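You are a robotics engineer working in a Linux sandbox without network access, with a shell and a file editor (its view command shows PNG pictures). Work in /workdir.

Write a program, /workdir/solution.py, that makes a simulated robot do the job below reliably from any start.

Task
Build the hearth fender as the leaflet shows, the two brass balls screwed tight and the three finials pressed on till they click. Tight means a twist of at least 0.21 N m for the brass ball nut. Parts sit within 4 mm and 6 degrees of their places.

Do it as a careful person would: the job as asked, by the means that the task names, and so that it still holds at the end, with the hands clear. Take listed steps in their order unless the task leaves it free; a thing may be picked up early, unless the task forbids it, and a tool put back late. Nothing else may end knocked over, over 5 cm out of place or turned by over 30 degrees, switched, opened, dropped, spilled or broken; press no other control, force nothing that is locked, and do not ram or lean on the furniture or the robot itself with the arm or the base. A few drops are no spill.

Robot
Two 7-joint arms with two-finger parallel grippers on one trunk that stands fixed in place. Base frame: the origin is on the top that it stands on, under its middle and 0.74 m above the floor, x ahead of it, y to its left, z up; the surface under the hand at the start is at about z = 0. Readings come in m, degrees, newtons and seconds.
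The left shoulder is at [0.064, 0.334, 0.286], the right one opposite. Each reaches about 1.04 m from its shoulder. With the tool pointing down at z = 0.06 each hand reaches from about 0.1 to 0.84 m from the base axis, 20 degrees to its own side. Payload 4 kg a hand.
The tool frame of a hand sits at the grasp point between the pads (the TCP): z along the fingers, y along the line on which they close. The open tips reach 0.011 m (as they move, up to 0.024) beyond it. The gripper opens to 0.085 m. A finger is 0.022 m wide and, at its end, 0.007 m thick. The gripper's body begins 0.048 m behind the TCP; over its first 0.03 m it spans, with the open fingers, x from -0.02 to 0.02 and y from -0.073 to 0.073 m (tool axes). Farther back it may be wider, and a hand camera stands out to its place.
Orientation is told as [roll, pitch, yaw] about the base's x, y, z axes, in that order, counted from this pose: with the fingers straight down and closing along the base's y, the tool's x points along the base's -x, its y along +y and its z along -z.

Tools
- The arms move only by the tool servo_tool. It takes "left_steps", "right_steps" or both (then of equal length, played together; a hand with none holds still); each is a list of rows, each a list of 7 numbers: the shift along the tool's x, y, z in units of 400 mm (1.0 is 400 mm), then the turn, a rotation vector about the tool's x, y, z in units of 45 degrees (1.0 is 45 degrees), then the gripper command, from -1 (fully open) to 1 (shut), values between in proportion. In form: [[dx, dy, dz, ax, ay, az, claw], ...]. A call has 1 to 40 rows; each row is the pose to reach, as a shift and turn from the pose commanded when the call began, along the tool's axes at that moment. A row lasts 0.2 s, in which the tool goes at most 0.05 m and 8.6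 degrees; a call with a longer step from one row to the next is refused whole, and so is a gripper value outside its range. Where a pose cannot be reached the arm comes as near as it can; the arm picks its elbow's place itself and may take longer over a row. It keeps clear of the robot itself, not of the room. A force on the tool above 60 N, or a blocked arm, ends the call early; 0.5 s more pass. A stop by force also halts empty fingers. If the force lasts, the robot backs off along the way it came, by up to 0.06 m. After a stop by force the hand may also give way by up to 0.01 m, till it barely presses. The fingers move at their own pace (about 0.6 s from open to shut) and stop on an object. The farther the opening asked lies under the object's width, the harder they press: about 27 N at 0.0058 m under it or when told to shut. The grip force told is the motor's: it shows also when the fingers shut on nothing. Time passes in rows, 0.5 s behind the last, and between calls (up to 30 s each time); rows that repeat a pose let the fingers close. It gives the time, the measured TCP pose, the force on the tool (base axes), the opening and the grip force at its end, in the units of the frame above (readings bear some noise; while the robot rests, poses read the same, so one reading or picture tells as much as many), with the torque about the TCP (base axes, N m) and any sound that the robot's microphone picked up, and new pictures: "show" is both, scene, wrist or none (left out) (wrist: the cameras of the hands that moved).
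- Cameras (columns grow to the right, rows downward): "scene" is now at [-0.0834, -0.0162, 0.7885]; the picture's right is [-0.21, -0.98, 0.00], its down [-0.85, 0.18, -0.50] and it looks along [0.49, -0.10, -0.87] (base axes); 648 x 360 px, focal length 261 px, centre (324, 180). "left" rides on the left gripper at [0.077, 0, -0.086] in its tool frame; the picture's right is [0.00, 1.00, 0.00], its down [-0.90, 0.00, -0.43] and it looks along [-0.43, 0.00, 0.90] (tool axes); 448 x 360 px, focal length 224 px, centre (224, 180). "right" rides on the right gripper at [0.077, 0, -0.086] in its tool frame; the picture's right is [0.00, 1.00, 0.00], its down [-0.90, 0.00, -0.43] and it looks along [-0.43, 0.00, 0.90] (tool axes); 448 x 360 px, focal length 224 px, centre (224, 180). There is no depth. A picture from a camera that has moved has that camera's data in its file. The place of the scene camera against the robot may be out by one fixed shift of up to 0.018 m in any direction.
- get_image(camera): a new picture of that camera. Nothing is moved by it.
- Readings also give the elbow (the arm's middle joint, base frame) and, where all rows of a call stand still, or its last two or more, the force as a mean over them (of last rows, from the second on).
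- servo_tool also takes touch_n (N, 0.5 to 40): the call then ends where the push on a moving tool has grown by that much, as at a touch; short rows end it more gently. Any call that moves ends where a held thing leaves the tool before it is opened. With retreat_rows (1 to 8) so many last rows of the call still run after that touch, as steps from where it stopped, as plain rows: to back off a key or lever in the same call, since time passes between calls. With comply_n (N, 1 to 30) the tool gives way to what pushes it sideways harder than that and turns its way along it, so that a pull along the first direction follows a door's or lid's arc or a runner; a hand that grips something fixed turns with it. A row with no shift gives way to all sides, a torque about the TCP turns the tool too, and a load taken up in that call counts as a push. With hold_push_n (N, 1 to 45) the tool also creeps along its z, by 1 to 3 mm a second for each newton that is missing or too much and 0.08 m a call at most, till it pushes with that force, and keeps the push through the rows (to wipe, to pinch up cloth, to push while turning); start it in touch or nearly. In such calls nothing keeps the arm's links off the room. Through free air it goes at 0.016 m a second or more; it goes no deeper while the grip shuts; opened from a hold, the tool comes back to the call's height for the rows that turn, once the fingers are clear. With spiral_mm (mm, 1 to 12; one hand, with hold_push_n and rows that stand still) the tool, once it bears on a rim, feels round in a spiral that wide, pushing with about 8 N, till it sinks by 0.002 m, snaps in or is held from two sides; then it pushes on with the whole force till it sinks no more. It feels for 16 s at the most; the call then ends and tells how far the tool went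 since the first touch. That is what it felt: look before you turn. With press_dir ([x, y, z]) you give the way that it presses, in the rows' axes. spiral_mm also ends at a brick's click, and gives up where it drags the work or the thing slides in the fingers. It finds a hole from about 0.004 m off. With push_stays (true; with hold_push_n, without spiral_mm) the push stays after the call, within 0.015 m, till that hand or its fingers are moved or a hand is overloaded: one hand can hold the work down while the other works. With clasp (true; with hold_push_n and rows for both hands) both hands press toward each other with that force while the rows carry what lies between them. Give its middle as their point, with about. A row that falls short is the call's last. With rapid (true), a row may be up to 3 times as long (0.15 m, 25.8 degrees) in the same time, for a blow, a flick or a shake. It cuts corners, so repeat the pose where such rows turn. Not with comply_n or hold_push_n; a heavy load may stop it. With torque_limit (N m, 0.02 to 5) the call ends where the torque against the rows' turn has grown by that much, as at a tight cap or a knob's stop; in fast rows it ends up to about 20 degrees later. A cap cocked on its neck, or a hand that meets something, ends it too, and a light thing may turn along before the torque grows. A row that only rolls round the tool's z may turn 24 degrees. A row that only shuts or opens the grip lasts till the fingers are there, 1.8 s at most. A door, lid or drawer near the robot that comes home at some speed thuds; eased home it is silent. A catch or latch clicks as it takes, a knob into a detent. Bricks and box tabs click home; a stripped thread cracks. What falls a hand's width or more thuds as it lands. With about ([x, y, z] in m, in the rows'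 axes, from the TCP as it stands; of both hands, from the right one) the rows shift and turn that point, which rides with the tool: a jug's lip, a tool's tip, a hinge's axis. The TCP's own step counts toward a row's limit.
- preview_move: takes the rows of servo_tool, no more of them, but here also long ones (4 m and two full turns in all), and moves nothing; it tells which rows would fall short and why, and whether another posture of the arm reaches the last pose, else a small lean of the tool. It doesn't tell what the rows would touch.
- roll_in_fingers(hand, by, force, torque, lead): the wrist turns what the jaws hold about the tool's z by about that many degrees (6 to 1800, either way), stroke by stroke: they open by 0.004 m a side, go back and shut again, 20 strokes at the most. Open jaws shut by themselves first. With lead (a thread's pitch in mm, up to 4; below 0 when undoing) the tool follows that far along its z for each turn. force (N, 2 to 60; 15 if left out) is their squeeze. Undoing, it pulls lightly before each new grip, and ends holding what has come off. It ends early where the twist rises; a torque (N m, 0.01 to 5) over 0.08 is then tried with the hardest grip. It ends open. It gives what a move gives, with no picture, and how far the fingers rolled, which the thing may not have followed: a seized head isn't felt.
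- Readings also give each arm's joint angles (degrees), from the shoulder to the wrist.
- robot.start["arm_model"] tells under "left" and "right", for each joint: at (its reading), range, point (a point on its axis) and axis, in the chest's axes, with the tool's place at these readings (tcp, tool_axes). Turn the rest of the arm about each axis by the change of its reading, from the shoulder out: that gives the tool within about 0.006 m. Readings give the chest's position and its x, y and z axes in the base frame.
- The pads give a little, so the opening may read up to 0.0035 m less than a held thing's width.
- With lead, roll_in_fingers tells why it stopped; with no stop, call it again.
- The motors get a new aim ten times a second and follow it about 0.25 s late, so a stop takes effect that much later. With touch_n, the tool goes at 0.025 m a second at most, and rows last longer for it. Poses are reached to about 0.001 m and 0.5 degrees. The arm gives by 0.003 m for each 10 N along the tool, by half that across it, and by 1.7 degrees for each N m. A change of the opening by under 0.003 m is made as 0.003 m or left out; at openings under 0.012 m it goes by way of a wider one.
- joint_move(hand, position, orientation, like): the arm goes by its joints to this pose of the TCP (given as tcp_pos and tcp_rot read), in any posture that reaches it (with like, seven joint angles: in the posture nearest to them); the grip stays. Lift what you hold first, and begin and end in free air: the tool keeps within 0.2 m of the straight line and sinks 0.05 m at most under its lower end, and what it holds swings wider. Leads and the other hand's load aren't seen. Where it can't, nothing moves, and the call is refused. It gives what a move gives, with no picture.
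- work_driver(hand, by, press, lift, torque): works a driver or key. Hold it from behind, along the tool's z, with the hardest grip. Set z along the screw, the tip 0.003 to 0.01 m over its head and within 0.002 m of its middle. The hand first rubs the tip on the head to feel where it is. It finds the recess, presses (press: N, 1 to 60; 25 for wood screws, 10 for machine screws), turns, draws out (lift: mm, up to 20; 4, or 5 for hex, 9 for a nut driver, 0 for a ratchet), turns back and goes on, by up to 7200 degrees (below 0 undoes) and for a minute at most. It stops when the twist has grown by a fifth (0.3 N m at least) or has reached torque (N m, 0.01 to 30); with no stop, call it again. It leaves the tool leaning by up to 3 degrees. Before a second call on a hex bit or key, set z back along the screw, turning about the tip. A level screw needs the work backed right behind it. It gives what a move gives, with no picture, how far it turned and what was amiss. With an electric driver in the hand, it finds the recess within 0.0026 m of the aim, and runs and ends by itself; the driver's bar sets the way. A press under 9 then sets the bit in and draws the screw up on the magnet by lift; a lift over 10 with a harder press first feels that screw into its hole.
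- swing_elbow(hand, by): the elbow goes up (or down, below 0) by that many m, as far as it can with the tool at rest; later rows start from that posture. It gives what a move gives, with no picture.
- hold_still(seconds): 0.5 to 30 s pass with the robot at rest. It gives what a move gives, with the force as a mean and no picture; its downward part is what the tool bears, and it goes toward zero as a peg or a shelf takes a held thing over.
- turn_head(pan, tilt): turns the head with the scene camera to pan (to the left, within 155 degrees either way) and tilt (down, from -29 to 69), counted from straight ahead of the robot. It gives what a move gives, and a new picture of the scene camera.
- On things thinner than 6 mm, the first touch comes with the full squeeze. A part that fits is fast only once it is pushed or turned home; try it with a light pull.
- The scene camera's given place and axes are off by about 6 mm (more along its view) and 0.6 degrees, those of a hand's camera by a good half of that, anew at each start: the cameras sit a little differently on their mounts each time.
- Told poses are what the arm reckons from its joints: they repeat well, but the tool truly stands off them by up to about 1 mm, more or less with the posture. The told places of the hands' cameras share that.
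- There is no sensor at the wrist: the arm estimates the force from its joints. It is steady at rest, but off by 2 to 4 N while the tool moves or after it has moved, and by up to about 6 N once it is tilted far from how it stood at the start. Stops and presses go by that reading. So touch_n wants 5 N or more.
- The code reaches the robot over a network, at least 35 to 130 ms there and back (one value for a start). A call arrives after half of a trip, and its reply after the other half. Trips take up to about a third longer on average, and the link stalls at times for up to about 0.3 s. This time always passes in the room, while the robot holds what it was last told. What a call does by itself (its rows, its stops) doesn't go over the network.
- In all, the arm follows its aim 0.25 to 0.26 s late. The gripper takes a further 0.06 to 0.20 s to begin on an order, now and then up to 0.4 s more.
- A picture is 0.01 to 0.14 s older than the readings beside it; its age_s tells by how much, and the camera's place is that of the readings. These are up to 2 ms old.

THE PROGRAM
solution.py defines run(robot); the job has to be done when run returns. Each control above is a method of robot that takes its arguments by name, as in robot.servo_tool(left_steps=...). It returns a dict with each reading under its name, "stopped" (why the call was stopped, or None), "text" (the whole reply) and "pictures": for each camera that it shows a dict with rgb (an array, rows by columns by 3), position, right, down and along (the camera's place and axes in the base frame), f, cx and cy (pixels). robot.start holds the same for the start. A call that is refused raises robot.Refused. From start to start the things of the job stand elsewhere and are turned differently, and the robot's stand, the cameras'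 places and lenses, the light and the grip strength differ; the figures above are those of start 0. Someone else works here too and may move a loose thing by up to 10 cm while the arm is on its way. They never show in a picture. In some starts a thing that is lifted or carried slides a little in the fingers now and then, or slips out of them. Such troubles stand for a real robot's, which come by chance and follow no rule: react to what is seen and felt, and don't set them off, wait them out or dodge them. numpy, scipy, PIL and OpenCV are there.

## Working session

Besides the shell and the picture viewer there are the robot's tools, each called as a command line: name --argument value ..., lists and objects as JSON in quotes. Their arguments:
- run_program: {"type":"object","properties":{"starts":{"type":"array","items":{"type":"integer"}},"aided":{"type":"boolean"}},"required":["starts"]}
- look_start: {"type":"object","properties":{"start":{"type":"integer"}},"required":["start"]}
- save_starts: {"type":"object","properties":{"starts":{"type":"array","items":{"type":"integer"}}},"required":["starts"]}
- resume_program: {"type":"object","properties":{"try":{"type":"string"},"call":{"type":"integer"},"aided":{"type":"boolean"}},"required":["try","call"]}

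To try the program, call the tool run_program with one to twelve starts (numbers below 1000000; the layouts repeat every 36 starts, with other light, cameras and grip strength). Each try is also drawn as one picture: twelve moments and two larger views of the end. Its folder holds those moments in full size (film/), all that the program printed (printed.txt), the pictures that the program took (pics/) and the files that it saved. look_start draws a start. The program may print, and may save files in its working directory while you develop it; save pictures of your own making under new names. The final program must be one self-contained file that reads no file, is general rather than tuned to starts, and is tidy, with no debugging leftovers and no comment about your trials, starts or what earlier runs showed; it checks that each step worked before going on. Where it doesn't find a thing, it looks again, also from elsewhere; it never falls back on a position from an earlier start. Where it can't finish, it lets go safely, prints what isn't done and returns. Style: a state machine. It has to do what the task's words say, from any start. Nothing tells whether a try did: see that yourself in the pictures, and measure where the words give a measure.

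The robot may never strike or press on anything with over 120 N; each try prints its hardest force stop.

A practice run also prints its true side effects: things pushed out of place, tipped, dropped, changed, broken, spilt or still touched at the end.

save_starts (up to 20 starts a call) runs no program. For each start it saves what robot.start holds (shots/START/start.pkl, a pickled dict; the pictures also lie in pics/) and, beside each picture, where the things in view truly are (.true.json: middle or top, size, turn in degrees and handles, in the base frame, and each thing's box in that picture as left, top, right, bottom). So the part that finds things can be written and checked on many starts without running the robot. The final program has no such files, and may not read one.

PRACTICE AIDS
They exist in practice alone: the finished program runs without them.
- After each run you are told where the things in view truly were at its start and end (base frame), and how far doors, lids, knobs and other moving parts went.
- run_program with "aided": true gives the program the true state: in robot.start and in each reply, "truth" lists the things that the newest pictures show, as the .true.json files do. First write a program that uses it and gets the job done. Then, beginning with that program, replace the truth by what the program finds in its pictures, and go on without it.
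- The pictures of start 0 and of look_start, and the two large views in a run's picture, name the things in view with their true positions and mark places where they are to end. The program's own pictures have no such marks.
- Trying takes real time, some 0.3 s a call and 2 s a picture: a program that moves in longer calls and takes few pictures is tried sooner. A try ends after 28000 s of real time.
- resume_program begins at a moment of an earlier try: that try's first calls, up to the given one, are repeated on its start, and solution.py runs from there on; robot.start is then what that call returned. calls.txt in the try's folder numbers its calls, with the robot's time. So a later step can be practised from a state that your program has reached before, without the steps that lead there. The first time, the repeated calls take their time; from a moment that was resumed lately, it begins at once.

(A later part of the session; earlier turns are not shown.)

```bash
cd /workdir && cat src/e_arm.py src/b2_kinematics.py
```

```text
# ----------------------------------------------------------------------------- arms

TOOL_DOWN = np.diag([-1.0, 1.0, -1.0])
CAMERA_MOUNT = pose(np.column_stack([EY, unit((-0.9027, 0, -0.4302)), unit((-0.4302, 0, 0.9027))]),
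                    (0.077, 0, -0.086))
HOVERING, PARKED = np.radians([[0, -6, 0, 58, 0, 110, 0], [-20, -20, -22, 60, 0, 60, 0]])
LINK_RADIUS, ELBOW_RADIUS = 0.058, 0.068
ROBOT_MARGIN, WIDE, NARROW = 0.02, 0.038, 0.018


class Room:
    """What a moving arm has to keep clear of; the other arm counts as parked unless its posture is given."""

    def __init__(self, arm, things, scene=None, other_posture=PARKED):
        self.things, self.scene = Obstacles([*things, *(scene.bench.walls if scene else ())]), scene
        other = arm.other.body(other_posture)
        self.body = Obstacles([Thing(MAST, np.eye(4)), Thing(HEAD, np.eye(4))] + other)
        self.column = Obstacles(arm.body(arm.q)[:1])

    def clearance(self, centres, radii, own_column=True):
        free = np.minimum(self.things.clearance(centres, radii), (centres[..., 2] - radii).min(1) + 3 * MM)
        for body in (self.body, self.column)[:1 + own_column]:
            free = np.minimum(free, body.clearance(centres, radii, 0.04 + ROBOT_MARGIN) - ROBOT_MARGIN)
        return np.minimum(free, self.scene.clutter.clearance(centres, radii)) if self.scene else free

    def screens(self, eye, point):
        return (any(solids.hides(eye, point[None]).any() for solids in (self.things, self.body, self.column))
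                or self.scene.clutter.clearance(np.linspace(point, eye, 20)[None], 0.008)[0] < 0)

    def around(self, spheres, poses):
        return self.clearance(carry(np.array(poses), spheres[:, :3]), spheres[:, 3])


class Arm:
    """One arm: its readings, its plans in joint space and its moves."""

    def __init__(self, link, side):
        self.link, self.side, self.other = link, side, None
        start = link.reply
        self.chain = Chain(start["arm_model"][side],
                           pose(np.array(start["chest axes"]).T, start["chest position"]))
        self.camera = Camera()
        self.opening = FULL_GAP
        self.load = None            # the thing in the fingers, with its pose in the tool frame

    def reading(self, name):
        return np.array(self.link.reply[f"{self.side}_{name}"], float)

    @property
    def tool(self):
        turned = Rotation.from_euler("xyz", self.reading("tcp_rot"), degrees=True).as_matrix()
        return pose(turned @ TOOL_DOWN, self.reading("tcp_pos"))

    @property
    def q(self):
        return np.radians(self.reading("joint angles"))

    @property
    def gap(self):
        return float(np.clip(self.reading("finger_gap"), 0, FULL_GAP))

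    @property
    def held(self):
        return Thing(self.load.shape, self.tool @ self.load.pose)

    def body(self, q):
        """Column, upper arm, forearm and hand in a posture."""
        tools, points, _ = self.chain.forward(q[None])
        shoulder, elbow, wrist = points[0, [1, 3, 5]] / MM
        links = [strut(self.chain.shoulder / MM * (1, 1, 0), self.chain.shoulder / MM + 50 * EZ, 50)]
        links += [strut(a - 45 * unit(b - a), b + 45 * unit(b - a), LINK_RADIUS / MM)
                  for a, b in ((shoulder, elbow), (elbow, wrist))]
        return ([Thing(Shape("link", None, [link]), np.eye(4)) for link in links]
                + [Thing(hand_shape(round(FULL_GAP / MM)), tools[0])])

    def in_own_picture(self):
        solids = hand_shape(round(self.gap / MM)).solids
        return self.body(self.q)[:3] + [Thing(Shape("fingers", None, solids[:2] + solids[6:]), self.tool)]

    # ---- planning

    def link_clearance(self, q, room):
        """The free room around upper arm and forearm, and between upper arm and hand."""
        tools, points, _ = self.chain.forward(q)
        shoulder, elbow, wrist = (points[:, j, None] for j in (1, 3, 5))
        shares = np.linspace(0, 1, 7)[:, None]
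        upper, fore = shoulder + shares * (elbow - shoulder), elbow + shares * (wrist - elbow)
        radii = np.where(np.arange(11) == 4, ELBOW_RADIUS, LINK_RADIUS)
        free = room.clearance(np.hstack([upper[:, 2:], fore[:, 1:]]), radii, own_column=False)
        hand = carry(tools, [(0, 0, -0.2), (0.05, 0, -0.15), (0.05, 0, -0.09), (0, 0, -0.06)])
        folded = np.linalg.norm(hand[:, :, None] - upper[:, None], axis=-1).min((1, 2)) - 0.125
        return np.minimum(free, folded)

    def postures_along(self, poses, room):
        """Postures at the first pose from which the arm follows all of them, the best first; and its cost."""
        first = self.chain.postures(poses[0])
        q = first = first[first[:, 5] > 0]
        cost = np.zeros(len(q))
        for target in poses:
            if not len(q):
                break
            moved, reached = self.chain.follow(q, target, 3)
            slack, free = np.degrees(self.chain.slack(moved)), self.link_clearance(moved, room)
            good = reached & (slack > 4) & (free > 0.012) & (np.abs(moved - q).max(1) < 0.6)
            strain = np.maximum(0, 1 - slack / 20) + np.maximum(0, 1 - free / 0.04)
            first, q, cost = first[good], moved[good], np.maximum(cost, strain)[good]
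        if not len(q):
            return q, np.inf
        elbow = self.chain.forward(q)[1][:, 3] - self.chain.shoulder
        cost = cost + 2.5 * (0.42 - elbow[:, 2]) + 0.25 * np.abs(first[:, [2, 4]]).sum(1)
        cost = cost + 0.1 * np.abs(first - self.q).max(1)
        return first[np.argsort(cost)], cost.min()

    def spheres(self):
        """The hand and its load, each as spheres in the tool frame."""
        groups = [hand_shape(round(self.gap / MM)).spheres]
        if self.load:
            load = self.load.shape.spheres
            groups.append(np.column_stack([carry(self.load.pose, load[:, :3]), load[:, 3]]))
        return groups

    def route(self, goal, room, margin):
        """Postures on the way to the goal, with free straight moves in joint space between them."""
        groups = self.spheres()
        margins = np.array([0.55 * margin, margin, max(margin, 0.028)][:1 + len(groups)])

        def clearance(q):
            poses = self.chain.forward(q)[0]
            return np.column_stack([self.link_clearance(q, room), *(room.around(group, poses) for group in groups)])

        nodes = [self.q, goal, HOVERING, (self.q + goal) / 2]
        for q in (nodes[0], nodes[1], nodes[3]):
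            tool = self.chain.forward(q[None])[0][0]
            inward = unit((self.chain.shoulder - tool[:3, 3]) * (1, 1, 0))
            for rise, pull in ((0.07, 0), (0.15, 0), (0.26, 0), (0.08, 0.08), (0.2, 0.15), (0.12, -0.12)):
                raised, reached = self.chain.follow(q[None], shift(*(rise * EZ + pull * inward)) @ tool, 7)
                if reached[0] and self.chain.slack(raised)[0] > 0.03:
                    nodes.append(raised[0])
        for swing in (-0.7, 0.7):
            nodes += [np.array([swing, *HOVERING[1:6], roll]) for roll in (self.q[6], goal[6])]
        for q in (nodes[0], nodes[1], nodes[3]):
            nodes += [np.array([q[0], lean, 0, 0.9, *q[4:]]) for lean in (0, 0.3)]
        nodes = np.array(nodes)
        tools, free = self.chain.forward(nodes)[0], clearance(nodes)

        def is_free(a, b):
            span = np.abs(nodes[b] - nodes[a]).max()
            length = max(span * 0.35, np.linalg.norm(tools[b, :3, 3] - tools[a, :3, 3]))
            shares = np.linspace(0, 1, int(length / 0.02) + 3)[1:-1, None]
            widening = 5 * margins * length
            need = np.minimum(free[a] + widening * shares, free[b] + widening * (1 - shares))
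            need, way = np.minimum(need - MM, margins), nodes[a] + shares * (nodes[b] - nodes[a])
            return all((clearance(way[k::3]) >= need[k::3]).all() for k in range(min(3, len(way))))

        usable = [k for k in range(1, len(nodes)) if k == 1 or (free[k] > margins).all()]
        effort = np.abs(nodes[:, None] - nodes).max(-1) + 0.3
        queue, done = [(0.0, 0.0, (0,))], set()
        while queue:
            _, spent, way = heapq.heappop(queue)
            last = way[-1]
            if last in done or (len(way) > 1 and not is_free(way[-2], last)):
                continue
            if last == 1:
                return nodes[list(way[1:])]
            done.add(last)
            for k in usable:
                total = spent + effort[last, k]
                heapq.heappush(queue, (total + (k != 1) * effort[k, 1], total, way + (k,)))
        return None

    # ---- moving

    def travel(self, postures, room):
        """Go to one of these postures, in short legs where it is narrow. Tells whether there was a way."""
        for goal, (margin, leg) in itertools.product(postures[:8], ((WIDE, 75), (NARROW, 22))):
            way = self.route(goal, room, margin)
            if way is not None and all(self.jump(q, leg) for q in way):
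                return True
        return False

    def jump(self, goal, leg, halvings=5):
        """Move by the joints, at most so many degrees at a time, so that the robot takes the straight way."""
        span = np.degrees(np.abs(goal - self.q))
        if span.max() < 0.3:
            return True
        if span[:6].max() < leg:
            tool = self.chain.forward(goal[None])[0][0]
            angles = Rotation.from_matrix(tool[:3, :3] @ TOOL_DOWN).as_euler("xyz", degrees=True)
            with contextlib.suppress(self.link.refused):
                reply = self.link.call("joint_move", hand=self.side, position=tool[:3, 3].tolist(),
                                       orientation=angles.tolist(), like=np.degrees(goal).tolist())
                if reply["stopped"]:
                    raise Setback(f"the {self.side} arm was stopped on its way: {reply['stopped']}")
                return apart(self.tool, tool)[0] < 0.01
        return (halvings > 0 and span.max() > 10
                and self.jump((self.q + goal) / 2, leg, halvings - 1) and self.jump(goal, leg, halvings - 1))

    def rows(self, poses):
        here, claw = inverse(self.tool), float(np.clip(1 - 2 * self.opening / FULL_GAP, -1, 1))
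        steps = [here @ target for target in poses]
        return {self.side + "_steps": [[*(s[:3, 3] / 0.4).tolist(), *(rotvec(s[:3, :3]) / (np.pi / 4)).tolist(), claw]
                                       for s in steps]}

    def play(self, poses, **options):
        return self.link.call("servo_tool", **self.rows(poses), **options)

    def glide(self, target, step=0.02, rest=0, **options):
        """Move the tool on a straight line and stay there for some rows. Tells whether nothing stopped it."""
        poses = line(self.tool, target, step) + [target] * rest
        return not any(self.play(poses[k:k + 40], **options)["stopped"] for k in range(0, len(poses), 40))

    def rub(self, force, shifts, **options):
        """Push straight down with a force, and shift the tool sideways by each of some vectors meanwhile."""
        here = self.tool
        self.play([shift(*way[:2]) @ here for way in shifts], hold_push_n=force, press_dir=(-here[2, :3]).tolist(), **options)

    def press(self, force, rows=5, **options):
        self.rub(force, np.zeros((rows, 3)), **options)

    def ease(self):
        """Take back a push, which would drive the hand down once the fingers open."""
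        if self.reading("contact_force")[2] > 7:
            self.press(3, 3)

    def can_glide(self, *targets):
        """Whether the robot itself finds these poses in reach, one after the other."""
        reply = self.link.ask("preview_move", **self.rows(targets))
        return "fall short" not in reply["text"]

    def set_fingers(self, opening):
        self.opening = float(np.clip(opening, 0, FULL_GAP))
        if abs(self.gap - self.opening) > 2 * MM:
            self.play([self.tool] * 2)


class Link:
    """The robot's controls, with the newest readings and what was heard."""

    def __init__(self, robot):
        self.robot, self.refused, self.reply = robot, robot.Refused, robot.start
        self.sounds = ""

    def ask(self, control, **arguments):
        return getattr(self.robot, control)(**arguments)

    def call(self, control, **arguments):
        self.reply = self.ask(control, **arguments)
        self.sounds += " ".join(row for row in self.reply["text"].splitlines() if row.startswith("heard"))
        return self.reply
# ----------------------------------------------------------------------------- kinematics

def spins(axis, angles):
    """Rotation matrices about one axis."""
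    k = np.cross(np.eye(3), axis)
    angles = np.asarray(angles)[..., None, None]
    return np.eye(3) + np.sin(angles) * k + (1 - np.cos(angles)) * (k @ k)


def zyz(r):
    """Both sets of z-y-z angles of a stack of rotations."""
    a = np.arctan2(r[..., 1, 2], r[..., 0, 2])
    b = np.arccos(np.clip(r[..., 2, 2], -1, 1))
    c = np.arctan2(r[..., 2, 1], -r[..., 2, 0])
    return np.stack([a, b, c], -1), np.stack([a + np.pi, -b, c + np.pi], -1)


class Chain:
    """The joints of one arm, with angles in radians."""

    def __init__(self, model, chest):
        self.points = carry(chest, model["point"])
        self.axes = unit(np.array(model["axis"]) @ chest[:3, :3].T)
        self.tool = chest @ aimed(model["tool_axes"][2], model["tool_axes"][0], model["tcp"])
        self.limits = np.radians(model["range"])
        tool, points, axes = self.forward(-np.radians([model["at"]]))
        self.tool, self.points, self.axes = tool[0], points[0], axes[0]
        self.signs = np.sign([self.axes[j, 1 if j % 2 else 2] for j in range(7)])
        self.shoulder = np.append(self.points[0, :2], self.points[1, 2])
        self.upper, self.fore = np.diff(self.points[[1, 3, 5], 2])
        self.hand = self.tool[2, 3] - self.points[5, 2]

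    def forward(self, q):
        """Tool poses, joint points and joint axes of a stack of postures."""
        count = len(q)
        rotation, offset = np.tile(np.eye(3), (count, 1, 1)), np.zeros((count, 3))
        points, axes = np.empty((count, 7, 3)), np.empty((count, 7, 3))
        for j in range(7):
            points[:, j] = rotation @ self.points[j] + offset
            axes[:, j] = rotation @ self.axes[j]
            rotation = rotation @ spins(self.axes[j], q[:, j])
            offset = points[:, j] - rotation @ self.points[j]
        tools = np.tile(np.eye(4), (count, 1, 1))
        tools[:, :3, :3] = rotation @ self.tool[:3, :3]
        tools[:, :3, 3] = rotation @ self.tool[:3, 3] + offset
        return tools, points, axes

    def slack(self, q):
        """How far the postures are from the nearest joint limit."""
        return np.minimum(q - self.limits[:, 0], self.limits[:, 1] - q).min(-1)

    def follow(self, q, target, rounds=4):
        """The postures next to q that reach the target, and which of them do."""
        for k in range(rounds + 1):
            tools, points, axes = self.forward(q)
            twist = rotvec(target[..., :3, :3] @ tools[:, :3, :3].transpose(0, 2, 1))
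            error = np.hstack([target[..., :3, 3] - tools[:, :3, 3], 0.3 * twist])
            if k == rounds:
                return q, np.linalg.norm(error, axis=1) < 1.5 * MM
            jacobian = np.concatenate([np.cross(axes, tools[:, None, :3, 3] - points), 0.3 * axes], 2)
            normal = jacobian.transpose(0, 2, 1) @ jacobian + 1e-5 * np.eye(6)
            q = q + np.clip((jacobian @ np.linalg.solve(normal, error[..., None]))[..., 0], -0.4, 0.4)

    def chord(self, target):
        return target[:3, 3] - self.hand * target[:3, 2] - self.shoulder

    def spans(self, target):
        """Whether the arm is long enough, and not too long, for the target."""
        return 0.2 < np.linalg.norm(self.chord(target)) < self.upper + self.fore - 3 * MM

    def postures(self, target):
        """Postures with the elbow up that reach the target, over the elbow's whole swing."""
        if not self.spans(target):
            return np.zeros((0, 7))
        chord = self.chord(target)
        reach = np.linalg.norm(chord)
        axis = chord / reach
        along = (self.upper ** 2 - self.fore ** 2 + reach ** 2) / (2 * reach)
        up = unit(EZ - axis[2] * axis + 1e-6 * EX)
        swing = np.radians(np.arange(-90, 91, 15))[:, None]
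        out = np.cos(swing) * up + np.sin(swing) * np.cross(axis, up)
        elbow = along * axis + np.sqrt(self.upper ** 2 - along ** 2) * out
        upper, fore = unit(elbow), unit(chord - elbow)
        hinge = self.signs[3] * unit(np.cross(upper, fore))
        bend = self.signs[3] * np.radians(angle(upper, fore))
        first = np.stack([np.cross(hinge, upper), hinge, upper], -1)
        last = (first @ spins(EY, bend)).transpose(0, 2, 1) @ target[:3, :3] @ self.tool[:3, :3].T
        q = np.vstack([np.column_stack([a, bend, b]) for a in zyz(first) for b in zyz(last)])
        q = (q * self.signs + np.pi) % (2 * np.pi) - np.pi
        q = q[self.slack(q) > 0]
        if len(q):
            q, reached = self.follow(q, target)
            q = q[reached & (self.slack(q) > np.radians(3))]
        return q
```

```bash
cd /workdir && cat src/g_sight.py src/d_scene.py
```

```text
# ----------------------------------------------------------------------------- looking

SKYLINE = Thing(Shape("all that may stand on the bench", None, [box((-1000, 1500), (-1500, 1500), (0, 265))]), np.eye(4))
SURVEY_HEIGHT, NEAR = 0.44, 0.25


class Sight:
    """Takes the cameras where they are needed, and keeps the scene up to date by their pictures."""

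    def __init__(self, link, arms):
        self.link, self.arms, self.scene = link, arms, None
        self.out, self.sweeps, self.calibrated = set(arms), 0, False

    def room(self, arm, high, other_posture=PARKED):
        """An arm that is above all things and is to end there stays above them; any other minds each of them."""
        above = Room(arm, [SKYLINE], self.scene, other_posture)
        is_above = min(above.around(group, [arm.tool])[0] for group in arm.spheres()) > 0
        if high and (is_above or not (self.scene and self.scene.things)):
            return above
        return Room(arm, self.scene.things, self.scene, other_posture)

    def park(self, arm):
        if arm in self.out:
            if not arm.travel([PARKED], self.room(arm, True, arm.other.q)):
                raise Setback(f"the {arm.side} arm finds no way up")
            self.out.discard(arm)

    def go(self, arm, postures, high=False):
        """Move one arm, with the other one parked. Tells whether there was a way."""
        self.park(arm.other)
        self.out.add(arm)
        return arm.travel(postures, self.room(arm, high))

    def picture(self, arm):
        data = self.link.ask("get_image", camera=arm.side)["pictures"][arm.side]
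        robot = arm.in_own_picture() + arm.other.body(arm.other.q) + [Thing(MAST, np.eye(4))]
        return Picture(data, arm.camera, robot, self.scene.bench)

    def find_bench(self):
        camera, pictures = Camera(), []
        robot = [Thing(MAST, np.eye(4))] + [part for arm in self.arms for part in arm.body(arm.q)]
        for pan in (-35, 25):
            pictures.append(Picture(self.link.call("turn_head", pan=pan, tilt=58)["pictures"]["scene"], camera, robot))
            camera.learn(pictures[-1])
        self.scene = Scene(Bench(pictures))

    def views(self, arms, target, count, distance=NEAR, high=False, taken=(), across=None, dip=65):
        """Pictures of a point from different sides, or from above all things; the arm that is out goes first."""
        things, pictures = [SKYLINE] if high else self.scene.things, []
        for _ in range(count):
            poses = [picture.pose for picture in (*taken, *pictures)]
            options = [(cost + 2 * (arm not in self.out), k, arm, q) for arm in arms for k, (cost, q) in enumerate(
                viewpoints(arm, Room(arm, things, self.scene), target, distance, poses, high, across, dip))]
            for _, _, arm, q in sorted(options, key=lambda option: option[0])[:6]:
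                arm.set_fingers(FULL_GAP)
                if self.go(arm, [q], high):
                    pictures.append(self.picture(arm))
                    break
        return pictures

    def sweep(self):
        """Pictures of all of the bench that is in reach; each sweep takes them from other places."""
        bench, pictures = self.scene.bench, []
        offset = 0.618 * self.sweeps % 1
        rows = np.linspace(bench.low[1] + 0.2, bench.high[1] - 0.2, 3) + 0.1 * ((offset + 0.5) % 1 - 0.5)
        columns = np.arange(bench.low[0] + 0.15 - 0.12 * offset, bench.high[0] - 0.05, 0.25)
        points = [np.array([u, v]) @ bench.axes for k, u in enumerate(columns) for v in rows[::(-1) ** k]]
        points = [p for p in points if p[0] > -0.02 and np.hypot(p[0] - 0.1, p[1] * 1.15) < 0.93]
        self.sweeps += 1
        for arm in sorted(self.arms, key=lambda arm: arm not in self.out):
            for point in (p for p in points if (p[1] > 0) == (arm.side == "left")):
                for picture in self.views([arm], point, 1, SURVEY_HEIGHT, high=True):
                    arm.camera.learn(picture)
                    pictures.append(picture)
        return pictures

    def calibrate(self, pictures, near):
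        """Learn how the hands' cameras sit, from views of the base."""
        base, chosen = self.scene.base, []
        for arm in sorted(self.arms, key=lambda arm: arm not in self.out):
            views = best_views(base, [p for p in pictures if p.camera is arm.camera], 4)
            views = [p for p in views if p.shows(p.project(carry(base.pose, BASE.vertices))).mean() > 0.7]
            fresh = (self.views([arm], base.middle, 4) if near
                     else self.views([arm], base.middle, 2 - len(views), SURVEY_HEIGHT, True, views))
            for picture in fresh:
                arm.camera.learn(picture)
            pictures += fresh
            chosen += views + fresh
        adjust([base], chosen, ON_BENCH, (5 if near else 12) * MM, self.scene.without(base),
               cameras=[arm.camera for arm in self.arms])
        for picture in pictures:
            picture.develop()
        self.scene.put_fender(base.pose)
        self.calibrated = near

    def look_at_rack(self, pictures):
        """Add views across the block while a bar is still to be set, and see which bars stand in it."""
        scene = self.scene
        for rack in scene.of(RACK) if scene.loose(*BARS) or any(map(scene.missing, BARS)) else ():
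            pictures += self.views(self.arms, rack.middle + 0.08 * EZ, 2, 0.33, high=True, across=rack.pose[:3, 1])
            scene.read_rack(pictures)

    def survey(self):
        """Look over the whole bench, and closer at all that is in doubt."""
        scene, pictures = self.scene, self.sweep()
        if scene.of(BASE):
            self.find_fender(pictures)
            scene.review(pictures)
        else:
            scene.search([BASE], pictures)
            if not scene.of(BASE):
                return
            self.calibrate(pictures, near=False)
        scene.search(FIXTURES, pictures)
        if scene.of(LEAFLET):
            scene.bench.keep_wall_behind(max(scene.of(LEAFLET), key=lambda leaflet: leaflet.score))
        self.look_at_rack(pictures)
        if not self.calibrated:
            if self.sweeps < 2 and not (scene.of(LEAFLET) and scene.loose(*BARS)):
                return      # the hands go no lower till the tall things are known
            scene.clutter = Clutter(pictures, scene.things)
            self.calibrate(pictures, near=True)
            scene.review(pictures)
            scene.read_rack(pictures)
        if scene.mounted:
            scene.search_slots(pictures)
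        scene.search([*FIXTURES, *PARTS], pictures)
        scene.clutter = Clutter(pictures, scene.things)
        inspected = []
        for _ in range(3):
            fresh = [part for part in scene.loose() if part not in inspected and scene.in_doubt(part)]
            if inspected and not fresh:
                break
            for part in fresh:
                pictures += self.views(self.arms, part.middle, 3 if part.shape in BARS else 2)
            scene.review(pictures)
            scene.search(PARTS, pictures)
            inspected += fresh + [scene.base]
        self.make_do(pictures)
        scene.clutter = Clutter(pictures, scene.things)

    def make_do(self, pictures):
        """Where the part that comes next is nowhere plain to see, settle on the likeliest one after a closer look."""
        scene, shape = self.scene, self.scene.next_slots[0].shape
        for _ in range(2):
            if not scene.loose(shape):
                scene.search([shape], pictures, least=SURE / 3)
                for part in scene.loose(shape):
                    views = self.views(self.arms, part.middle, 3)
                    pictures += views
                    if examine(part, views, scene.things) < SURE / 2:
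                        scene.things.remove(part)
                        scene.phantoms.append(part)

    def look_around(self, place):
        """Bring the scene up to date around a place."""
        scene, place = self.scene, place * (1, 1, 0)
        at_fender = scene.base.shape.distance(carry(inverse(scene.base.pose), place[None] + 0.03 * EZ))[0] < 0.06
        pictures = self.views(self.arms, place + (0.1 if at_fender else 0.02) * EZ, 3, 0.33)
        if not pictures:
            return
        self.find_fender(pictures)
        scene.review(pictures)
        scene.search([RACK, RING_BLOCK], pictures, place - 0.25, place + 0.25)
        if any(np.linalg.norm(rack.middle - place) < 0.22 for rack in scene.of(RACK)):
            self.look_at_rack(pictures)
        if at_fender:
            scene.search_slots(pictures)
            self.check_rings(pictures)
        scene.search(PARTS, pictures, place - 0.25, place + 0.25)
        scene.clutter.carve(pictures)
        scene.clutter.leave_out(scene.things)

    def check_rings(self, pictures):
        """Give up the rings that have fallen out, and with them the brass rail, as long as no nut holds that."""
        scene = self.scene
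        for slot in () if any(part.shape is NUT for part in scene.mounted) else scene.slots:
            if (slot.shape is RING and slot.part and likeness(slot.part, pictures, scene.things)[0] < 0.4
                    and not self.check_slot(slot)):
                next(slot for slot in scene.slots if slot.shape is BRASS).part = None

    def find_fender(self, pictures):
        """Follow the base if it has been moved."""
        scene = self.scene
        base, before = scene.base, scene.base.pose
        views = best_views(base, pictures, 4)
        if agreement(base, views, scene.things)[1] < 0.7:
            return
        if examine(base, views, scene.things) < SURE:
            others = scene.without(base, *scene.mounted)
            field = Field("iron", pictures, others, scene.bench, base.middle - 0.2, base.middle + 0.2)
            found = max([base] + discover(BASE, 1, field, pictures, others, scene.doubt, 0), key=lambda t: t.score)
            base.pose = found.pose if found.score > SURE / 2 else before
        scene.put_fender(base.pose @ turn(EZ, 180 * (base.pose[:3, 0] @ before[:3, 0] < 0)))

    def check_slot(self, slot):
        """Look at a slot from several sides, and give up its part if that does not sit in it."""
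        scene, part = self.scene, slot.part
        pictures = self.views(self.arms, part.middle, 3)
        if pictures:
            self.find_fender(pictures)
        if not pictures or scene.sits(slot, pictures):
            return True
        slot.part, part.shape = None, kind_of(part, pictures, scene.without(part))
        if examine(part, pictures, scene.things) < SURE / 2:
            scene.things.remove(part)
        return False

    def watch_part(self, part, picture):
        """Fit a part that is about to be taken. Tells whether it, or the block that it stands in, is still there."""
        scene = self.scene
        racks = scene.of(RACK) if scene.stands_in_rack(part) else []
        for thing in (part, *racks):
            fit, others = Thing(thing.shape, thing.pose), scene.without(thing)
            play = freedom(4, 4, 0.3, 0.4, 0.4, 2) if racks else freedom(8, 8, 0.3, 0.2, 0.2, 8)
            adjust([fit], [picture], play, 4 * MM, others)
            if (np.linalg.norm(fit.middle - thing.middle) < (4 if racks else 6.5) * MM
                    and apart(fit.pose, thing.pose)[1] < 7 and likeness(fit, [picture], others)[0] > 0.5):
                part.pose = fit.pose if thing is part else part.pose
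                return True
        return False

    def step_aside(self, arm):
        """Shift the hand to where its camera sees the part in the fingers against the bare bench."""
        scene, load, room = self.scene, arm.load, Room(arm, self.scene.things, self.scene)
        alike = Obstacles([thing for thing in scene.things if thing.shape.tone == load.shape.tone])
        corners, options = carry(load.pose, scattered(load.shape.vertices, 30)), []
        for distance, azimuth in [(0, 0), *itertools.product((0.05, 0.1), range(0, 360, 45))]:
            tool = shift(*distance * heading(azimuth)) @ arm.tool
            eye = carry(tool, CAMERA_MOUNT[:3, 3])
            rays = carry(tool, corners) - eye
            ground = eye + rays * eye[2] / np.maximum(-rays[:, 2:], 1e-3)
            blind = alike.hides(eye, ground, 0.012).any(0) | ~scene.bench.contains(ground)
            blind |= scene.clutter.clearance(ground[:, None], 0.0) < 0.015
            options.append((blind.mean() + 1.5 * distance, len(options), tool))
        for _, k, tool in sorted(options):
            way = line(arm.tool, tool, 0.02)
            q, reached = arm.chain.follow(arm.q[None], tool)
            if k == 0 or (room.around(np.vstack(arm.spheres()), way).min() > 0.01 and reached[0]
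                          and arm.link_clearance(q, room)[0] > 0.012 and arm.can_glide(tool)):
                return k and arm.glide(tool, rest=1)

    def watch_load(self, arm):
        """Fit the pose of the part in the fingers, which may have slid."""
        self.step_aside(arm)
        self.fit_load(arm, self.picture(arm))

    def fit_load(self, arm, picture):
        held, tool = arm.held, arm.tool
        adjust([held], [picture], freedom(0.3, 0.6, 0.3, 0.4, 0.2, 0.5), 2 * MM, self.scene.things, tool)
        arm.load.pose = inverse(tool) @ held.pose
        if held.shape is CHANNEL:
            arm.load.pose[1, 3] = 0     # the pads centre it; it hides the fender, which would show the camera's error

    def watch_fender(self, arm, picture, guides):
        """Fit the fender by the parts that guide the one in the fingers. Tells whether it is still there."""
        scene = self.scene
        base, start, others = scene.base.pose, guides[0].pose, scene.without(*guides) + [arm.held]
        adjust(guides, [picture], freedom(3, 3, 0.3, 0.2, 0.2, 1.5), 3 * MM, others)
        scene.put_fender(guides[0].pose @ inverse(start) @ base if support(guides, picture, others) > 0.35 else base)
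        others = scene.without(scene.base) + [arm.held]
        sums = [pixel_sums(Thing(shape, scene.base.pose), picture, others) for shape in (BASE, FEET)]
        return all(pixels < 150 or filled > 0.55 * pixels for filled, pixels, _, _ in sums)
# ----------------------------------------------------------------------------- the fender and the scene

PIN_TOP = SOCKET_FLOOR + BAR_LENGTH
CHANNEL_SEAT, BRASS_SEAT = SOCKET_FLOOR + COLLAR, SOCKET_FLOOR + SHOULDER


class Slot:
    """The place of one part in the fender."""

    def __init__(self, step, shape, x, z, lowest=0.0):
        self.step, self.shape, self.part = step, shape, None
        self.at = shift(x * MM, 0, z) @ turn(EX, 90 * (shape is RING))
        self.entry = (BASE_TOP if shape in BARS else PIN_TOP) - z + lowest     # over its seat, it meets the fender here
        self.rise = PIN_TOP - z + lowest + 0.03                                # and is well clear of all of it here


def fender_slots():
    """The steps of the leaflet."""
    top = BRASS_SEAT + RAIL_THICKNESS
    return ([Slot(2, POST, x, SOCKET_FLOOR) for x in (-120, 120)]
            + [Slot(3, KNUCKLED if x == 0 else TWISTED, x, SOCKET_FLOOR) for x in (0, -60, 60)]
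            + [Slot(4, CHANNEL, 0, CHANNEL_SEAT)]
            + [Slot(5, RING, x, CHANNEL_SEAT + RAIL_THICKNESS + RING_RADIUS, RING_RADIUS) for x in (-30, 30, -90, 90)]
            + [Slot(6, BRASS, 0, BRASS_SEAT)]
            + [Slot(7, NUT, x, top) for x in (-120, 120)]
            + [Slot(8, FINIAL, x, top) for x in (0, -60, 60)])


class Scene:
    """What is known to be where. A part in the fingers is not among its things."""

    def __init__(self, bench):
        self.bench, self.things, self.clutter = bench, [], Clutter()
        self.slots, self.phantoms = fender_slots(), []

    def of(self, *shapes):
        return [thing for thing in self.things if thing.shape in shapes]

    def without(self, *things):
        return [thing for thing in self.things if thing not in things]

    @property
    def base(self):
        return self.of(BASE)[0]

    @property
    def mounted(self):
        return [slot.part for slot in self.slots if slot.part]

    @property
    def next_slots(self):
        """The open slots of the leaflet's first unfinished step."""
        open_slots = [slot for slot in self.slots if slot.part is None]
        return [slot for slot in open_slots if slot.step == open_slots[0].step]

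    def loose(self, *shapes):
        return [thing for thing in self.of(*(shapes or PARTS)) if thing not in self.mounted]

    def missing(self, shape):
        return {**FIXTURES, **PARTS}[shape] - len(self.of(shape))

    def seat(self, slot):
        return self.base.pose @ slot.at

    def is_on(self, part, slot):
        """Whether a part has been left on its way down into a slot."""
        seated = Thing(slot.shape, self.seat(slot))
        way = part.middle - seated.middle
        return (part.shape is slot.shape and np.hypot(*way[:2]) < 7 * MM and way[2] > -5 * MM
                and min(apart(seated.pose @ twin, part.pose)[1] for twin in twins(part.shape)) < 12)

    def put_fender(self, at):
        """Set the base flat on the bench at this pose, with all that is built on it."""
        self.base.pose = aimed(EZ, at[:3, 0], at[:3, 3] * (1, 1, 0))
        for slot in self.slots:
            if slot.part:
                slot.part.pose = self.seat(slot)

    def mount(self, slot, part):
        slot.part, part.pose = part, self.seat(slot)
        self.things.append(part)

    def doubt(self, thing):
        """Another job's hardware lies beyond the bar block; the bench's edge or a close look may speak against a thing."""
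        doubt = 0.4 * sum(p.shape is thing.shape and np.linalg.norm(p.middle - thing.middle) < 0.012
                          for p in self.phantoms)
        doubt += 0.3 * (not self.bench.contains(thing.middle, 0.04))
        doubt += 0.3 * (thing.shape in PARTS and np.hypot(*thing.middle[:2]) > 1.0)
        if thing.shape in ROUND and self.of(RACK):
            way = (self.of(RACK)[0].middle - self.base.middle) * (1, 1, 0)
            doubt += 0.25 * ((thing.middle - self.base.middle) @ way > way @ way)
        return doubt

    def search(self, shapes, pictures, low=(-0.15, -0.95), high=(1.15, 0.9), least=SURE):
        """Add what the pictures show of the missing things of these shapes."""
        for shape in shapes:
            if self.missing(shape):
                field = Field(shape.tone, pictures, self.things, self.bench, low, high)
                self.things += discover(shape, self.missing(shape), field, pictures, self.things, self.doubt,
                                        least if shape in PARTS else SURE / 2)

    def search_slots(self, pictures):
        """Add the missing parts that have been left in or over their slots."""
        for slot in self.next_slots:
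            if self.missing(slot.shape):
                trials = [Thing(slot.shape, shift(z=z) @ self.seat(slot)) for z in np.arange(0, slot.entry + 0.01, 0.008)]
                views = best_views(trials[0], pictures, 4)
                part = max(trials, key=lambda trial: np.subtract(*likeness(trial, views, self.things)))
                if examine(part, views, self.things) > SURE and not overlaps(part, self.loose()):
                    self.things.append(part)

    def read_rack(self, pictures):
        """Tell anew which bars stand in the block, if the pictures show that."""
        for rack in self.of(RACK):
            views = side_views(rack, pictures)
            if views:
                self.things = [thing for thing in self.things if not self.stands_in_rack(thing)]
                self.things += bars_in_rack(rack, {kind: self.missing(kind) for kind in BARS}, views, self.things)

    def stands_in_rack(self, thing):
        return thing.shape in BARS and thing.pose[2, 2] > 0.95 and any(
            rack.shape.distance(carry(inverse(rack.pose), thing.pose[None, :3, 3]))[0] < 0 for rack in self.of(RACK))

    def in_doubt(self, part):
        """Whether a part is poorly seen, lies on something or lies among unknown things."""
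        if self.stands_in_rack(part):
            return False
        spheres = part.shape.spheres
        crowded = self.clutter.clearance(carry(part.pose[None], spheres[:, :3]), spheres[:, 3])[0] < 0.02
        return crowded or part.score < (0.6 if part.shape in RAILS else 0.85) or nearest_rest(part)[1] > MM

    def sits(self, slot, pictures):
        """Whether the pictures show a slot's part in its place."""
        trial, others = Thing(slot.shape, self.seat(slot)), self.without(slot.part)
        adjust([trial], pictures, freedom(2, 2, 2, 3, 3, 4 if slot.shape is RING else 1), 2.5 * MM, others)
        return (np.linalg.norm(trial.middle - slot.part.middle) < 4.5 * MM
                and angle(trial.pose[:3, 2], slot.part.pose[:3, 2]) < 6
                and likeness(trial, pictures, others)[0] > 0.5 and kind_of(trial, pictures, others) is slot.shape)

    def review(self, pictures):
        """Fit the known things anew where the pictures show them well, and forget those that are gone."""
        standing = [thing for thing in self.things if self.stands_in_rack(thing)]
        for thing in self.without(self.base, *self.mounted, *standing):
            views, before = best_views(thing, pictures, 4), thing.pose
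            if agreement(thing, views, self.things)[1] < 1.2:
                continue
            riders = standing if thing.shape is RACK else []
            if examine(thing, views, self.things) < (SURE if thing.shape in PARTS else SURE / 2):
                self.things = self.without(thing, *riders)
                if thing.shape in PARTS and thing.score < SURE / 2:
                    self.phantoms.append(thing)
            for bar in riders:
                bar.pose = thing.pose @ inverse(before) @ bar.pose
```

```bash
cd /workdir && cat src/h_job.py
```

```text
# ----------------------------------------------------------------------------- the state machine

MOST_SETBACKS, MOST_STATES, MOST_DETOURS, MOST_SURVEYS = 30, 1200, 12, 4
MARGINS = 3 * MM, 0.5 * MM, -2.5 * MM           # around the hand; with the last it may brush a neighbour
RESTS_AT = {NUT: 7.5 * MM, FINIAL: 2 * MM}      # over its seat, before it is turned or pressed
# A part that has slid in the fingers seems to stay high; up to so many mm it can only be down all the same.
SLIDE = {POST: 22, TWISTED: 22, KNUCKLED: 22, CHANNEL: 12, BRASS: 9, RING: 16, NUT: 3.2, FINIAL: 4.5}
# Tries aside: mm across the line on which the fingers close, mm along it, and degrees of turn.
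PECKS = {**dict.fromkeys(BARS, [(3, 0, 0), (-3, 0, 0), (6, 0, 0), (-6, 0, 0), (0, 3, 0), (0, -3, 0)]),
         **dict.fromkeys(RAILS, [(0, 0, 1), (0, 0, -1)]),
         RING: [(1, 0, 0), (-1, 0, 0)],
         NUT: [(3, 0, 0), (-3, 0, 0)],
         FINIAL: [3 * heading(degrees) for degrees in (0, 180, 60, 240, 120, 300)]}
STRAIGHT = (0, 0, 0)
TWIST, PITCH_MM = 0.4, 1.25


class Job:
    """Each state does one thing, checks it, and returns the state that comes next."""

    def __init__(self, robot):
        self.link = Link(robot)
        left, right = self.arms = Arm(self.link, "left"), Arm(self.link, "right")
        left.other, right.other = right, left
        self.sight = Sight(self.link, self.arms)
        self.move = self.put = self.twin = None
        self.failed = []            # reaches that did not work: (arm, tool pose)
        self.doubted = []           # places of things that have just had a second look
        self.suspects = []          # places where something has gone wrong
        self.studied = set()        # nuts and finials whose tilt is known
        self.surveys = 0            # since the last part went in
        self.detours = 0            # moves since then, or since the last survey

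    @property
    def scene(self):
        return self.sight.scene

    def run(self):
        state, setbacks = self.begin, 0
        for _ in range(MOST_STATES):
            try:
                state = state()
            except (Setback, self.link.refused) as setback:
                print(f"Setback: {setback}")
                setbacks += 1
                state = self.recover if self.sight.calibrated else self.begin
            if state is None or setbacks > MOST_SETBACKS:
                break
        self.finish()

    def suspect(self, place):
        self.suspects = [p for p in self.suspects if np.hypot(*(p - place)[:2]) > 0.1] + [place]

    def is_first_doubt(self, thing):
        """Whether a thing that is not seen well where it should be has had no second look there yet."""
        is_first = all(np.linalg.norm(thing.middle - place) > 0.012 for place in self.doubted)
        self.doubted.append(thing.middle)
        return is_first

    # ---- finding things and choosing a move

    def begin(self):
        for arm in self.arms:
            self.sight.park(arm)
        self.sight.find_bench()
        return self.survey

    def survey(self):
        self.surveys += 1
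        if self.surveys > MOST_SURVEYS:
            return None
        self.failed, self.studied, self.detours = [], set(), 0
        self.sight.survey()
        if not self.sight.calibrated:
            return self.survey
        x, y, _ = self.scene.base.middle
        self.link.call("turn_head", pan=float(np.degrees(np.arctan2(y, x + 0.1))), tilt=60)
        return self.choose

    def choose(self):
        """Find the next move of the leaflet's first unfinished step."""
        slots = self.scene.next_slots
        if not slots:
            return None
        parts = self.scene.loose(slots[0].shape)
        if slots[0].shape in RESTS_AT and not self.studied.issuperset(parts):
            return self.study
        self.detours += 1
        for margin in MARGINS if parts and self.detours <= MOST_DETOURS else ():
            self.move = next(self.moves(slots, margin), None)
            if self.move:
                return self.approach
        return self.survey

    def study(self):
        """Look at the nuts or the finials from the sides, to see how each of them is tilted."""
        scene = self.scene
        for part in scene.loose(scene.next_slots[0].shape):
            if part not in self.studied:
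                before, pictures = part.pose, self.sight.views(self.arms, part.middle, 3, 0.2, dip=45)
                if not pictures or orient(part, pictures, scene.without(part)) < SURE:
                    part.pose = before
                    if self.is_first_doubt(part):
                        self.suspect(part.middle)
                self.studied.add(part)
        return self.look_again

    def moves(self, slots, margin):
        """Moves that bring the job on: straight into a slot, to a better grip, or clearing the way."""
        scene = self.scene

        def planner(part):
            return Planner(scene, self.arms, part, self.failed, margin)

        def out_of_the_way(parts):
            return filter(None, (planner(part).by_regrip(None) for part in parts if not scene.stands_in_rack(part)))

        for slot in slots:
            yield from filter(None, (planner(part).direct(slot) for part in scene.loose() if scene.is_on(part, slot)))
        for slot in slots:
            yield from out_of_the_way(blockers(Thing(slot.shape, scene.seat(slot)), slot.rise, scene.loose(), None))
            planners = [planner(part) for part in scene.loose(slot.shape)]
            free = [p for p in planners if not blockers(p.part, 0.05, scene.loose(), p.part)]
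            yield from sorted(filter(None, (p.direct(slot) for p in free)), key=lambda move: move.cost)
            yield from filter(None, (p.by_regrip(slot) for p in free))
        wanted = scene.loose(*(slot.shape for slot in slots))
        for part in wanted:
            gaps = {other: gap(other, [part]) for other in scene.loose() if other is not part}
            yield from out_of_the_way(sorted((other for other in gaps if gaps[other] < 0.035), key=gaps.get))
        yield from out_of_the_way(wanted if margin < MM else ())

    # ---- taking a part

    def approach(self):
        """Go before the part, and see from there whether it still lies as planned."""
        move, arm = self.move, self.move.arm
        self.put, move.part.pose = None, move.start
        arm.set_fingers(move.pick.opening)
        if not (self.sight.go(arm, move.pick.postures) and arm.glide(move.pick.poses[0], rest=1)
                and arm.can_glide(*move.pick.poses[1:])):
            self.failed.append((arm, move.pick.poses[1]))
            return self.choose
        if not self.sight.watch_part(move.part, self.sight.picture(arm)) and self.is_first_doubt(move.part):
            raise Setback(f"the {move.part.shape.name} is not where it was")
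        return self.grip

    def grip(self):
        move = self.move
        arm, part, width = move.arm, move.part, move.hold.width
        tool = off_the_bench(part.pose @ move.grip, width)
        arm.glide(tool @ shift(z=-0.045))
        arm.glide(tool, 0.005, rest=1, touch_n=10)
        if apart(arm.tool, tool)[0] > 3 * MM:
            self.failed.append((arm, tool))
            raise Setback(f"the fingers met something at the {part.shape.name}")
        if apart(arm.tool, tool)[0] > 0.7 * MM:
            arm.glide(tool, rest=1)
        offset = (inverse(arm.tool) @ tool)[:3, 3] * (1, 0, 1)
        arm.set_fingers(0)
        if not move.is_held:
            raise Setback(f"the fingers did not shut on the {part.shape.name}")
        arm.load = Thing(part.shape, shift(*offset) @ inverse(tool) @ part.pose)
        self.scene.things.remove(part)
        self.studied.discard(part)
        if not (move.slot and self.scene.is_on(part, move.slot)):
            return self.lift
        self.put = Reach(arm, move.pick.poses[::-1], None, move.pick.opening, 0)
        self.twin = min(twins(part.shape), key=lambda twin: apart(move.goal @ twin, part.pose)[1])
        return self.insert

    def lift(self):
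        poses = self.move.pick.poses
        came_free = self.pull_up(shift(z=poses[2][2, 3] - poses[1][2, 3]) @ self.move.arm.tool)
        self.check_grip()
        if not came_free:
            raise Setback(f"the {self.move.part.shape.name} does not come free")
        return self.bring

    def pull_up(self, top):
        """Take the part up to a tool pose; a rail on the bars gives way to them. Tells whether it came free."""
        arm = self.move.arm
        if arm.load.shape not in RAILS or arm.held.middle[2] < BASE_TOP + 0.05:
            return arm.glide(top, 0.005, rest=1, touch_n=18)
        for _ in range(8):
            left = top[2, 3] - arm.tool[2, 3]
            if left < 2 * MM or not self.move.is_held:
                return True
            arm.glide(shift(z=min(0.02 - left, 0)) @ top, 0.002, comply_n=3)
        return False

    def check_grip(self):
        if not self.move.is_held:
            raise Setback(f"the {self.move.part.shape.name} has slipped out")

    # ---- putting it in its place

    def bring(self):
        """Take the part over its goal, planning for the way in which it really sits in the fingers."""
        move, arm = self.move, self.move.arm
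        for margin in MARGINS[:2]:
            planner = Planner(self.scene, [arm], arm.held, self.failed, margin)
            station = planner.seat(move.slot) if move.slot else planner.station(move.goal, False)
            found = station.leaving(arm, inverse(arm.load.pose), move.hold.width, 8)
            if found:
                break
        else:
            return self.put_aside
        _, self.put, self.twin = found
        move.goal = station.pose
        arrived = self.sight.go(arm, self.put.postures) and arm.glide(self.put.poses[0], rest=1)
        self.check_grip()
        if not (arrived and arm.can_glide(*self.put.poses[1:])):
            self.failed.append((arm, self.put.poses[1]))
            return self.bring
        return self.align if move.slot else self.set_down

    def put_aside(self):
        """Choose a free place for the part in the fingers; best it stands or lies there as it did before."""
        move, arm = self.move, self.move.arm
        planner = Planner(self.scene, [arm], arm.held, self.failed, MM)
        places = itertools.chain.from_iterable(planner.resting_places(any_way=True))
        for at in sorted(places, key=lambda at: abs(at[2, 2] - move.part.pose[2, 2]) > 0.5) + [move.part.pose]:
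            if planner.station(at, False).leaving(arm, inverse(arm.load.pose), move.hold.width, 8):
                move.goal, move.slot, move.tries = at, None, 0
                return self.bring
        return None

    def over(self, height, peck=STRAIGHT):
        """The tool pose that holds the part so high over its goal."""
        move = self.move
        goal = self.scene.seat(move.slot) if move.slot else move.goal
        closing = unit(self.put.poses[1][:3, 1] * (1, 1, 0))
        aside = (peck[0] * np.cross(closing, EZ) + peck[1] * closing) * MM
        nudged = shift(*goal[:3, 3] + aside + height * EZ) @ turn(EZ, peck[2]) @ pose(goal[:3, :3])
        return nudged @ self.twin @ inverse(move.arm.load.pose)

    def height(self):
        """How far the part is over its goal."""
        return self.move.arm.tool[2, 3] - self.over(0)[2, 3]

    def look_at_load(self):
        """See how the part sits in the fingers, and come back over the goal. Tells whether the plan still holds."""
        arm, planned, height = self.move.arm, self.over(0), self.height()
        self.sight.watch_load(arm)
        self.check_grip()
        return np.less(apart(planned, self.over(0)), (0.02, 8)).all() and arm.glide(self.over(height), rest=1)

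    def look_at_fender(self):
        """Fit the fender under the part in the fingers. Tells whether the plan still holds."""
        scene, arm, planned = self.scene, self.move.arm, self.over(0)
        guides = [scene.base] if self.move.slot.shape in BARS else scene.mounted
        if not self.sight.watch_fender(arm, self.sight.picture(arm), guides) and self.is_first_doubt(scene.base):
            raise Setback("the fender is not where it was")
        return np.less(apart(planned, self.over(0)), (0.01, 8)).all()

    def align(self):
        slot, arm = self.move.slot, self.move.arm
        self.link.sounds = ""
        if not (self.look_at_load() and self.look_at_fender()):
            return self.bring
        if slot.rise - slot.entry > 0.05:
            arm.glide(self.over(slot.rise))
            came_down = arm.glide(self.over(slot.entry + 0.015), rest=1, touch_n=10)
            self.check_grip()
            if not (came_down and self.look_at_fender()):
                return self.withdraw
        return self.insert

    def lower(self, peck):
        """Take the part down till it touches."""
        move, arm = self.move, self.move.arm
        arm.glide(self.over(self.height(), peck))
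        for height, step, rest in ((move.entry + 3 * MM, 0.004, 1), (move.entry + MM, 0.004, 0),
                                   (RESTS_AT.get(move.part.shape, 0) - 9 * MM, 0.003, 0)):
            if height < self.height() and not arm.glide(self.over(height, peck), step, rest, touch_n=8):
                break

    def work_down(self, peck):
        """Rub a rail or a ring round its goal in widening circles, and follow it down each time that it sinks."""
        arm, shape, radius = self.move.arm, self.move.part.shape, 2
        oval, down = (0.3, 2.2 * MM) if shape is RING else (1, 3 * MM)
        circle = np.array([self.scene.base.pose[:3, :3] @ (heading(k) * (oval, 1, 1)) for k in range(0, 360, 30)])
        while self.move.is_held and self.height() > down and radius <= (5 if self.height() < SLIDE[shape] * MM else 8):
            height = self.height()
            arm.rub(8, (self.over(height, peck) - arm.tool)[:3, 3] + radius * MM * circle)
            radius += 1
            if self.height() < height - 3 * MM:
                self.lower(peck)
                radius = 2
        arm.glide(self.over(self.height(), peck))

    def insert(self):
        """Lower the part; where it stays high, feel for the way in, or try a little aside."""
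        move, arm, shape = self.move, self.move.arm, self.move.part.shape
        rest = RESTS_AT.get(shape, 0)
        most = rest + SLIDE[shape] * MM
        for peck in (STRAIGHT, *PECKS[shape]):
            if peck is not STRAIGHT and not self.pull_up(self.over(max(move.entry, self.height()) + 8 * MM)):
                break
            self.lower(peck)
            if shape in (*RAILS, RING) and move.slot and self.height() > 2.2 * MM:
                self.work_down(peck)
            elif rest + 3 * MM < self.height() < move.entry - 4 * MM:
                arm.press(14)
            if shape is NUT and self.height() > most:
                arm.press(10, 3, spiral_mm=4)
            self.check_grip()
            if rest - 7 * MM < self.height() < most:
                return {NUT: self.screw, FINIAL: self.click}.get(shape, self.release)
        return self.withdraw

    def rise(self):
        """Take the part up, clear of its goal. Tells whether it came free."""
        move, tool = self.move, self.move.arm.tool
        if not self.put or np.hypot(*(self.over(0) - tool)[:2, 3]) > 0.02:
            return self.pull_up(shift(z=0.03) @ tool)
        way = move.slot.rise - self.height() if move.slot else self.put.poses[0][2, 3] - tool[2, 3]
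        return way < 0.01 or self.pull_up(self.over(self.height() + way))

    def withdraw(self):
        """Go up again, and look anew for another try."""
        move, arm = self.move, self.move.arm
        came_free = self.rise()
        self.check_grip()
        move.tries += 1
        if move.tries > 1 or not came_free:
            self.failed.append((arm, self.put.poses[1]))
            raise Setback(f"the {move.part.shape.name} does not go in")
        return self.bring

    def roll(self, degrees):
        """Turn the nut in the fingers. Gives the robot's account of it."""
        torque, lead = (TWIST, PITCH_MM) if degrees > 0 else (1.5 * TWIST, -PITCH_MM)
        told = self.link.call("roll_in_fingers", hand=self.move.arm.side, by=degrees, force=30, torque=torque,
                              lead=lead)["text"]
        if "hold nothing" in told or "shut on nothing" in told:
            raise Setback("the nut has left the fingers")
        return told

    def screw(self):
        """Turn the nut down till it is tight on the rail."""
        start = self.height()
        for calls in range(8):
            before = self.height()
            if "torque asked" in self.roll(1080):
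                return self.release if self.height() < max(3 * MM, start - 5.5 * MM) else self.unscrew
            if self.height() < start - 13 * MM or (calls > 1 and self.height() > before - MM):
                break
        return self.unscrew

    def unscrew(self):
        """Take off a nut that has seized on its way, or has not taken the thread."""
        for _ in range(5):
            if "come off" in self.roll(-1080):
                break
        self.move.arm.set_fingers(0)
        self.move.tries += 1
        return self.withdraw

    def click(self):
        """Press the finial on, harder and harder till it clicks; one that is on already holds a light pull."""
        arm = self.move.arm
        for force in (18, 26, 34, 42):
            arm.press(force, 6)
            if "snap" in self.link.sounds or "click" in self.link.sounds:
                return self.release
        arm.ease()
        is_fast = not arm.glide(shift(z=0.012) @ arm.tool, 0.001, touch_n=8)
        return self.release if is_fast else self.withdraw

    def set_down(self):
        if not self.look_at_load():
            return self.bring
        if self.move.entry:
            return self.insert
        self.move.arm.glide(self.over(-0.5 * MM), 0.004, rest=1, touch_n=7)
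        self.check_grip()
        return self.release

    def release(self):
        scene, move, arm = self.scene, self.move, self.move.arm
        move.part.pose = move.goal @ self.twin
        arm.ease()
        arm.set_fingers(max(self.put.opening, arm.gap))
        arm.load = None
        if move.slot:
            scene.mount(move.slot, move.part)
        else:
            scene.things.append(move.part)
        if not arm.glide(shift(z=8 * MM) @ arm.tool @ shift(z=-APPROACH), 0.01, rest=1, touch_n=15):
            raise Setback("the hand does not come clear")
        return self.count if move.slot and move.slot.shape in RESTS_AT else self.verify

    def verify(self):
        """See that the part has stayed where it was let go."""
        scene, move = self.scene, self.move
        part, pictures = move.part, [self.sight.picture(move.arm)]
        pictures += self.sight.views([move.arm], part.middle, 1, taken=pictures)
        if not move.slot:
            if examine(part, pictures, scene.things) < SURE:
                self.suspect(part.middle)
            return self.look_again
        if not (scene.sits(move.slot, pictures) or self.sight.check_slot(move.slot)):
            raise Setback(f"the {part.shape.name} does not sit in its place")
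        return self.count

    def count(self):
        print(f"Step {self.move.slot.step}: a {self.move.part.shape.name} is in place")
        self.failed, self.doubted, self.surveys, self.detours = [], [], 0, 0
        if "thud" in self.link.sounds:
            self.suspect(self.scene.base.middle)
        return self.look_again

    # ---- when things go wrong

    def recover(self):
        """Get the hand clear, and have it set aside what it still holds."""
        for arm in self.sight.out:
            place = arm.tool[:3, 3]
            self.suspect(place)
            if arm.load and self.move.is_held and self.rise() and self.move.is_held:
                return self.put_aside
            arm.load = None
            arm.ease()
            arm.set_fingers(arm.gap + 0.01)
            if place[2] < 0.3:
                arm.glide(arm.tool @ shift(z=-0.06), touch_n=15)
        return self.look_again

    def look_again(self):
        """Bring the scene up to date where something has gone wrong."""
        while self.suspects:
            self.studied.clear()
            self.sight.look_around(self.suspects.pop())
        return self.choose

    def finish(self):
        """Lay down what a hand still holds, take the arms away, and tell what is left undone."""
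        for arm in self.arms:
            try:
                if arm.load:
                    arm.glide(shift(z=-arm.tool[2, 3]) @ arm.tool, 0.005, touch_n=8)
                    arm.set_fingers(arm.gap + 0.012)
                    arm.load = None
                    arm.glide(arm.tool @ shift(z=-APPROACH), touch_n=15)
                self.sight.park(arm)
            except (Setback, self.link.refused) as setback:
                print(f"Setback: {setback}")
        undone = [slot for slot in (self.scene.slots if self.scene else fender_slots()) if slot.part is None]
        print("Not done: " + ", ".join(f"{slot.shape.name} (step {slot.step})" for slot in undone) if undone
              else "The fender is built.")


def run(robot):
    Job(robot).run()
```

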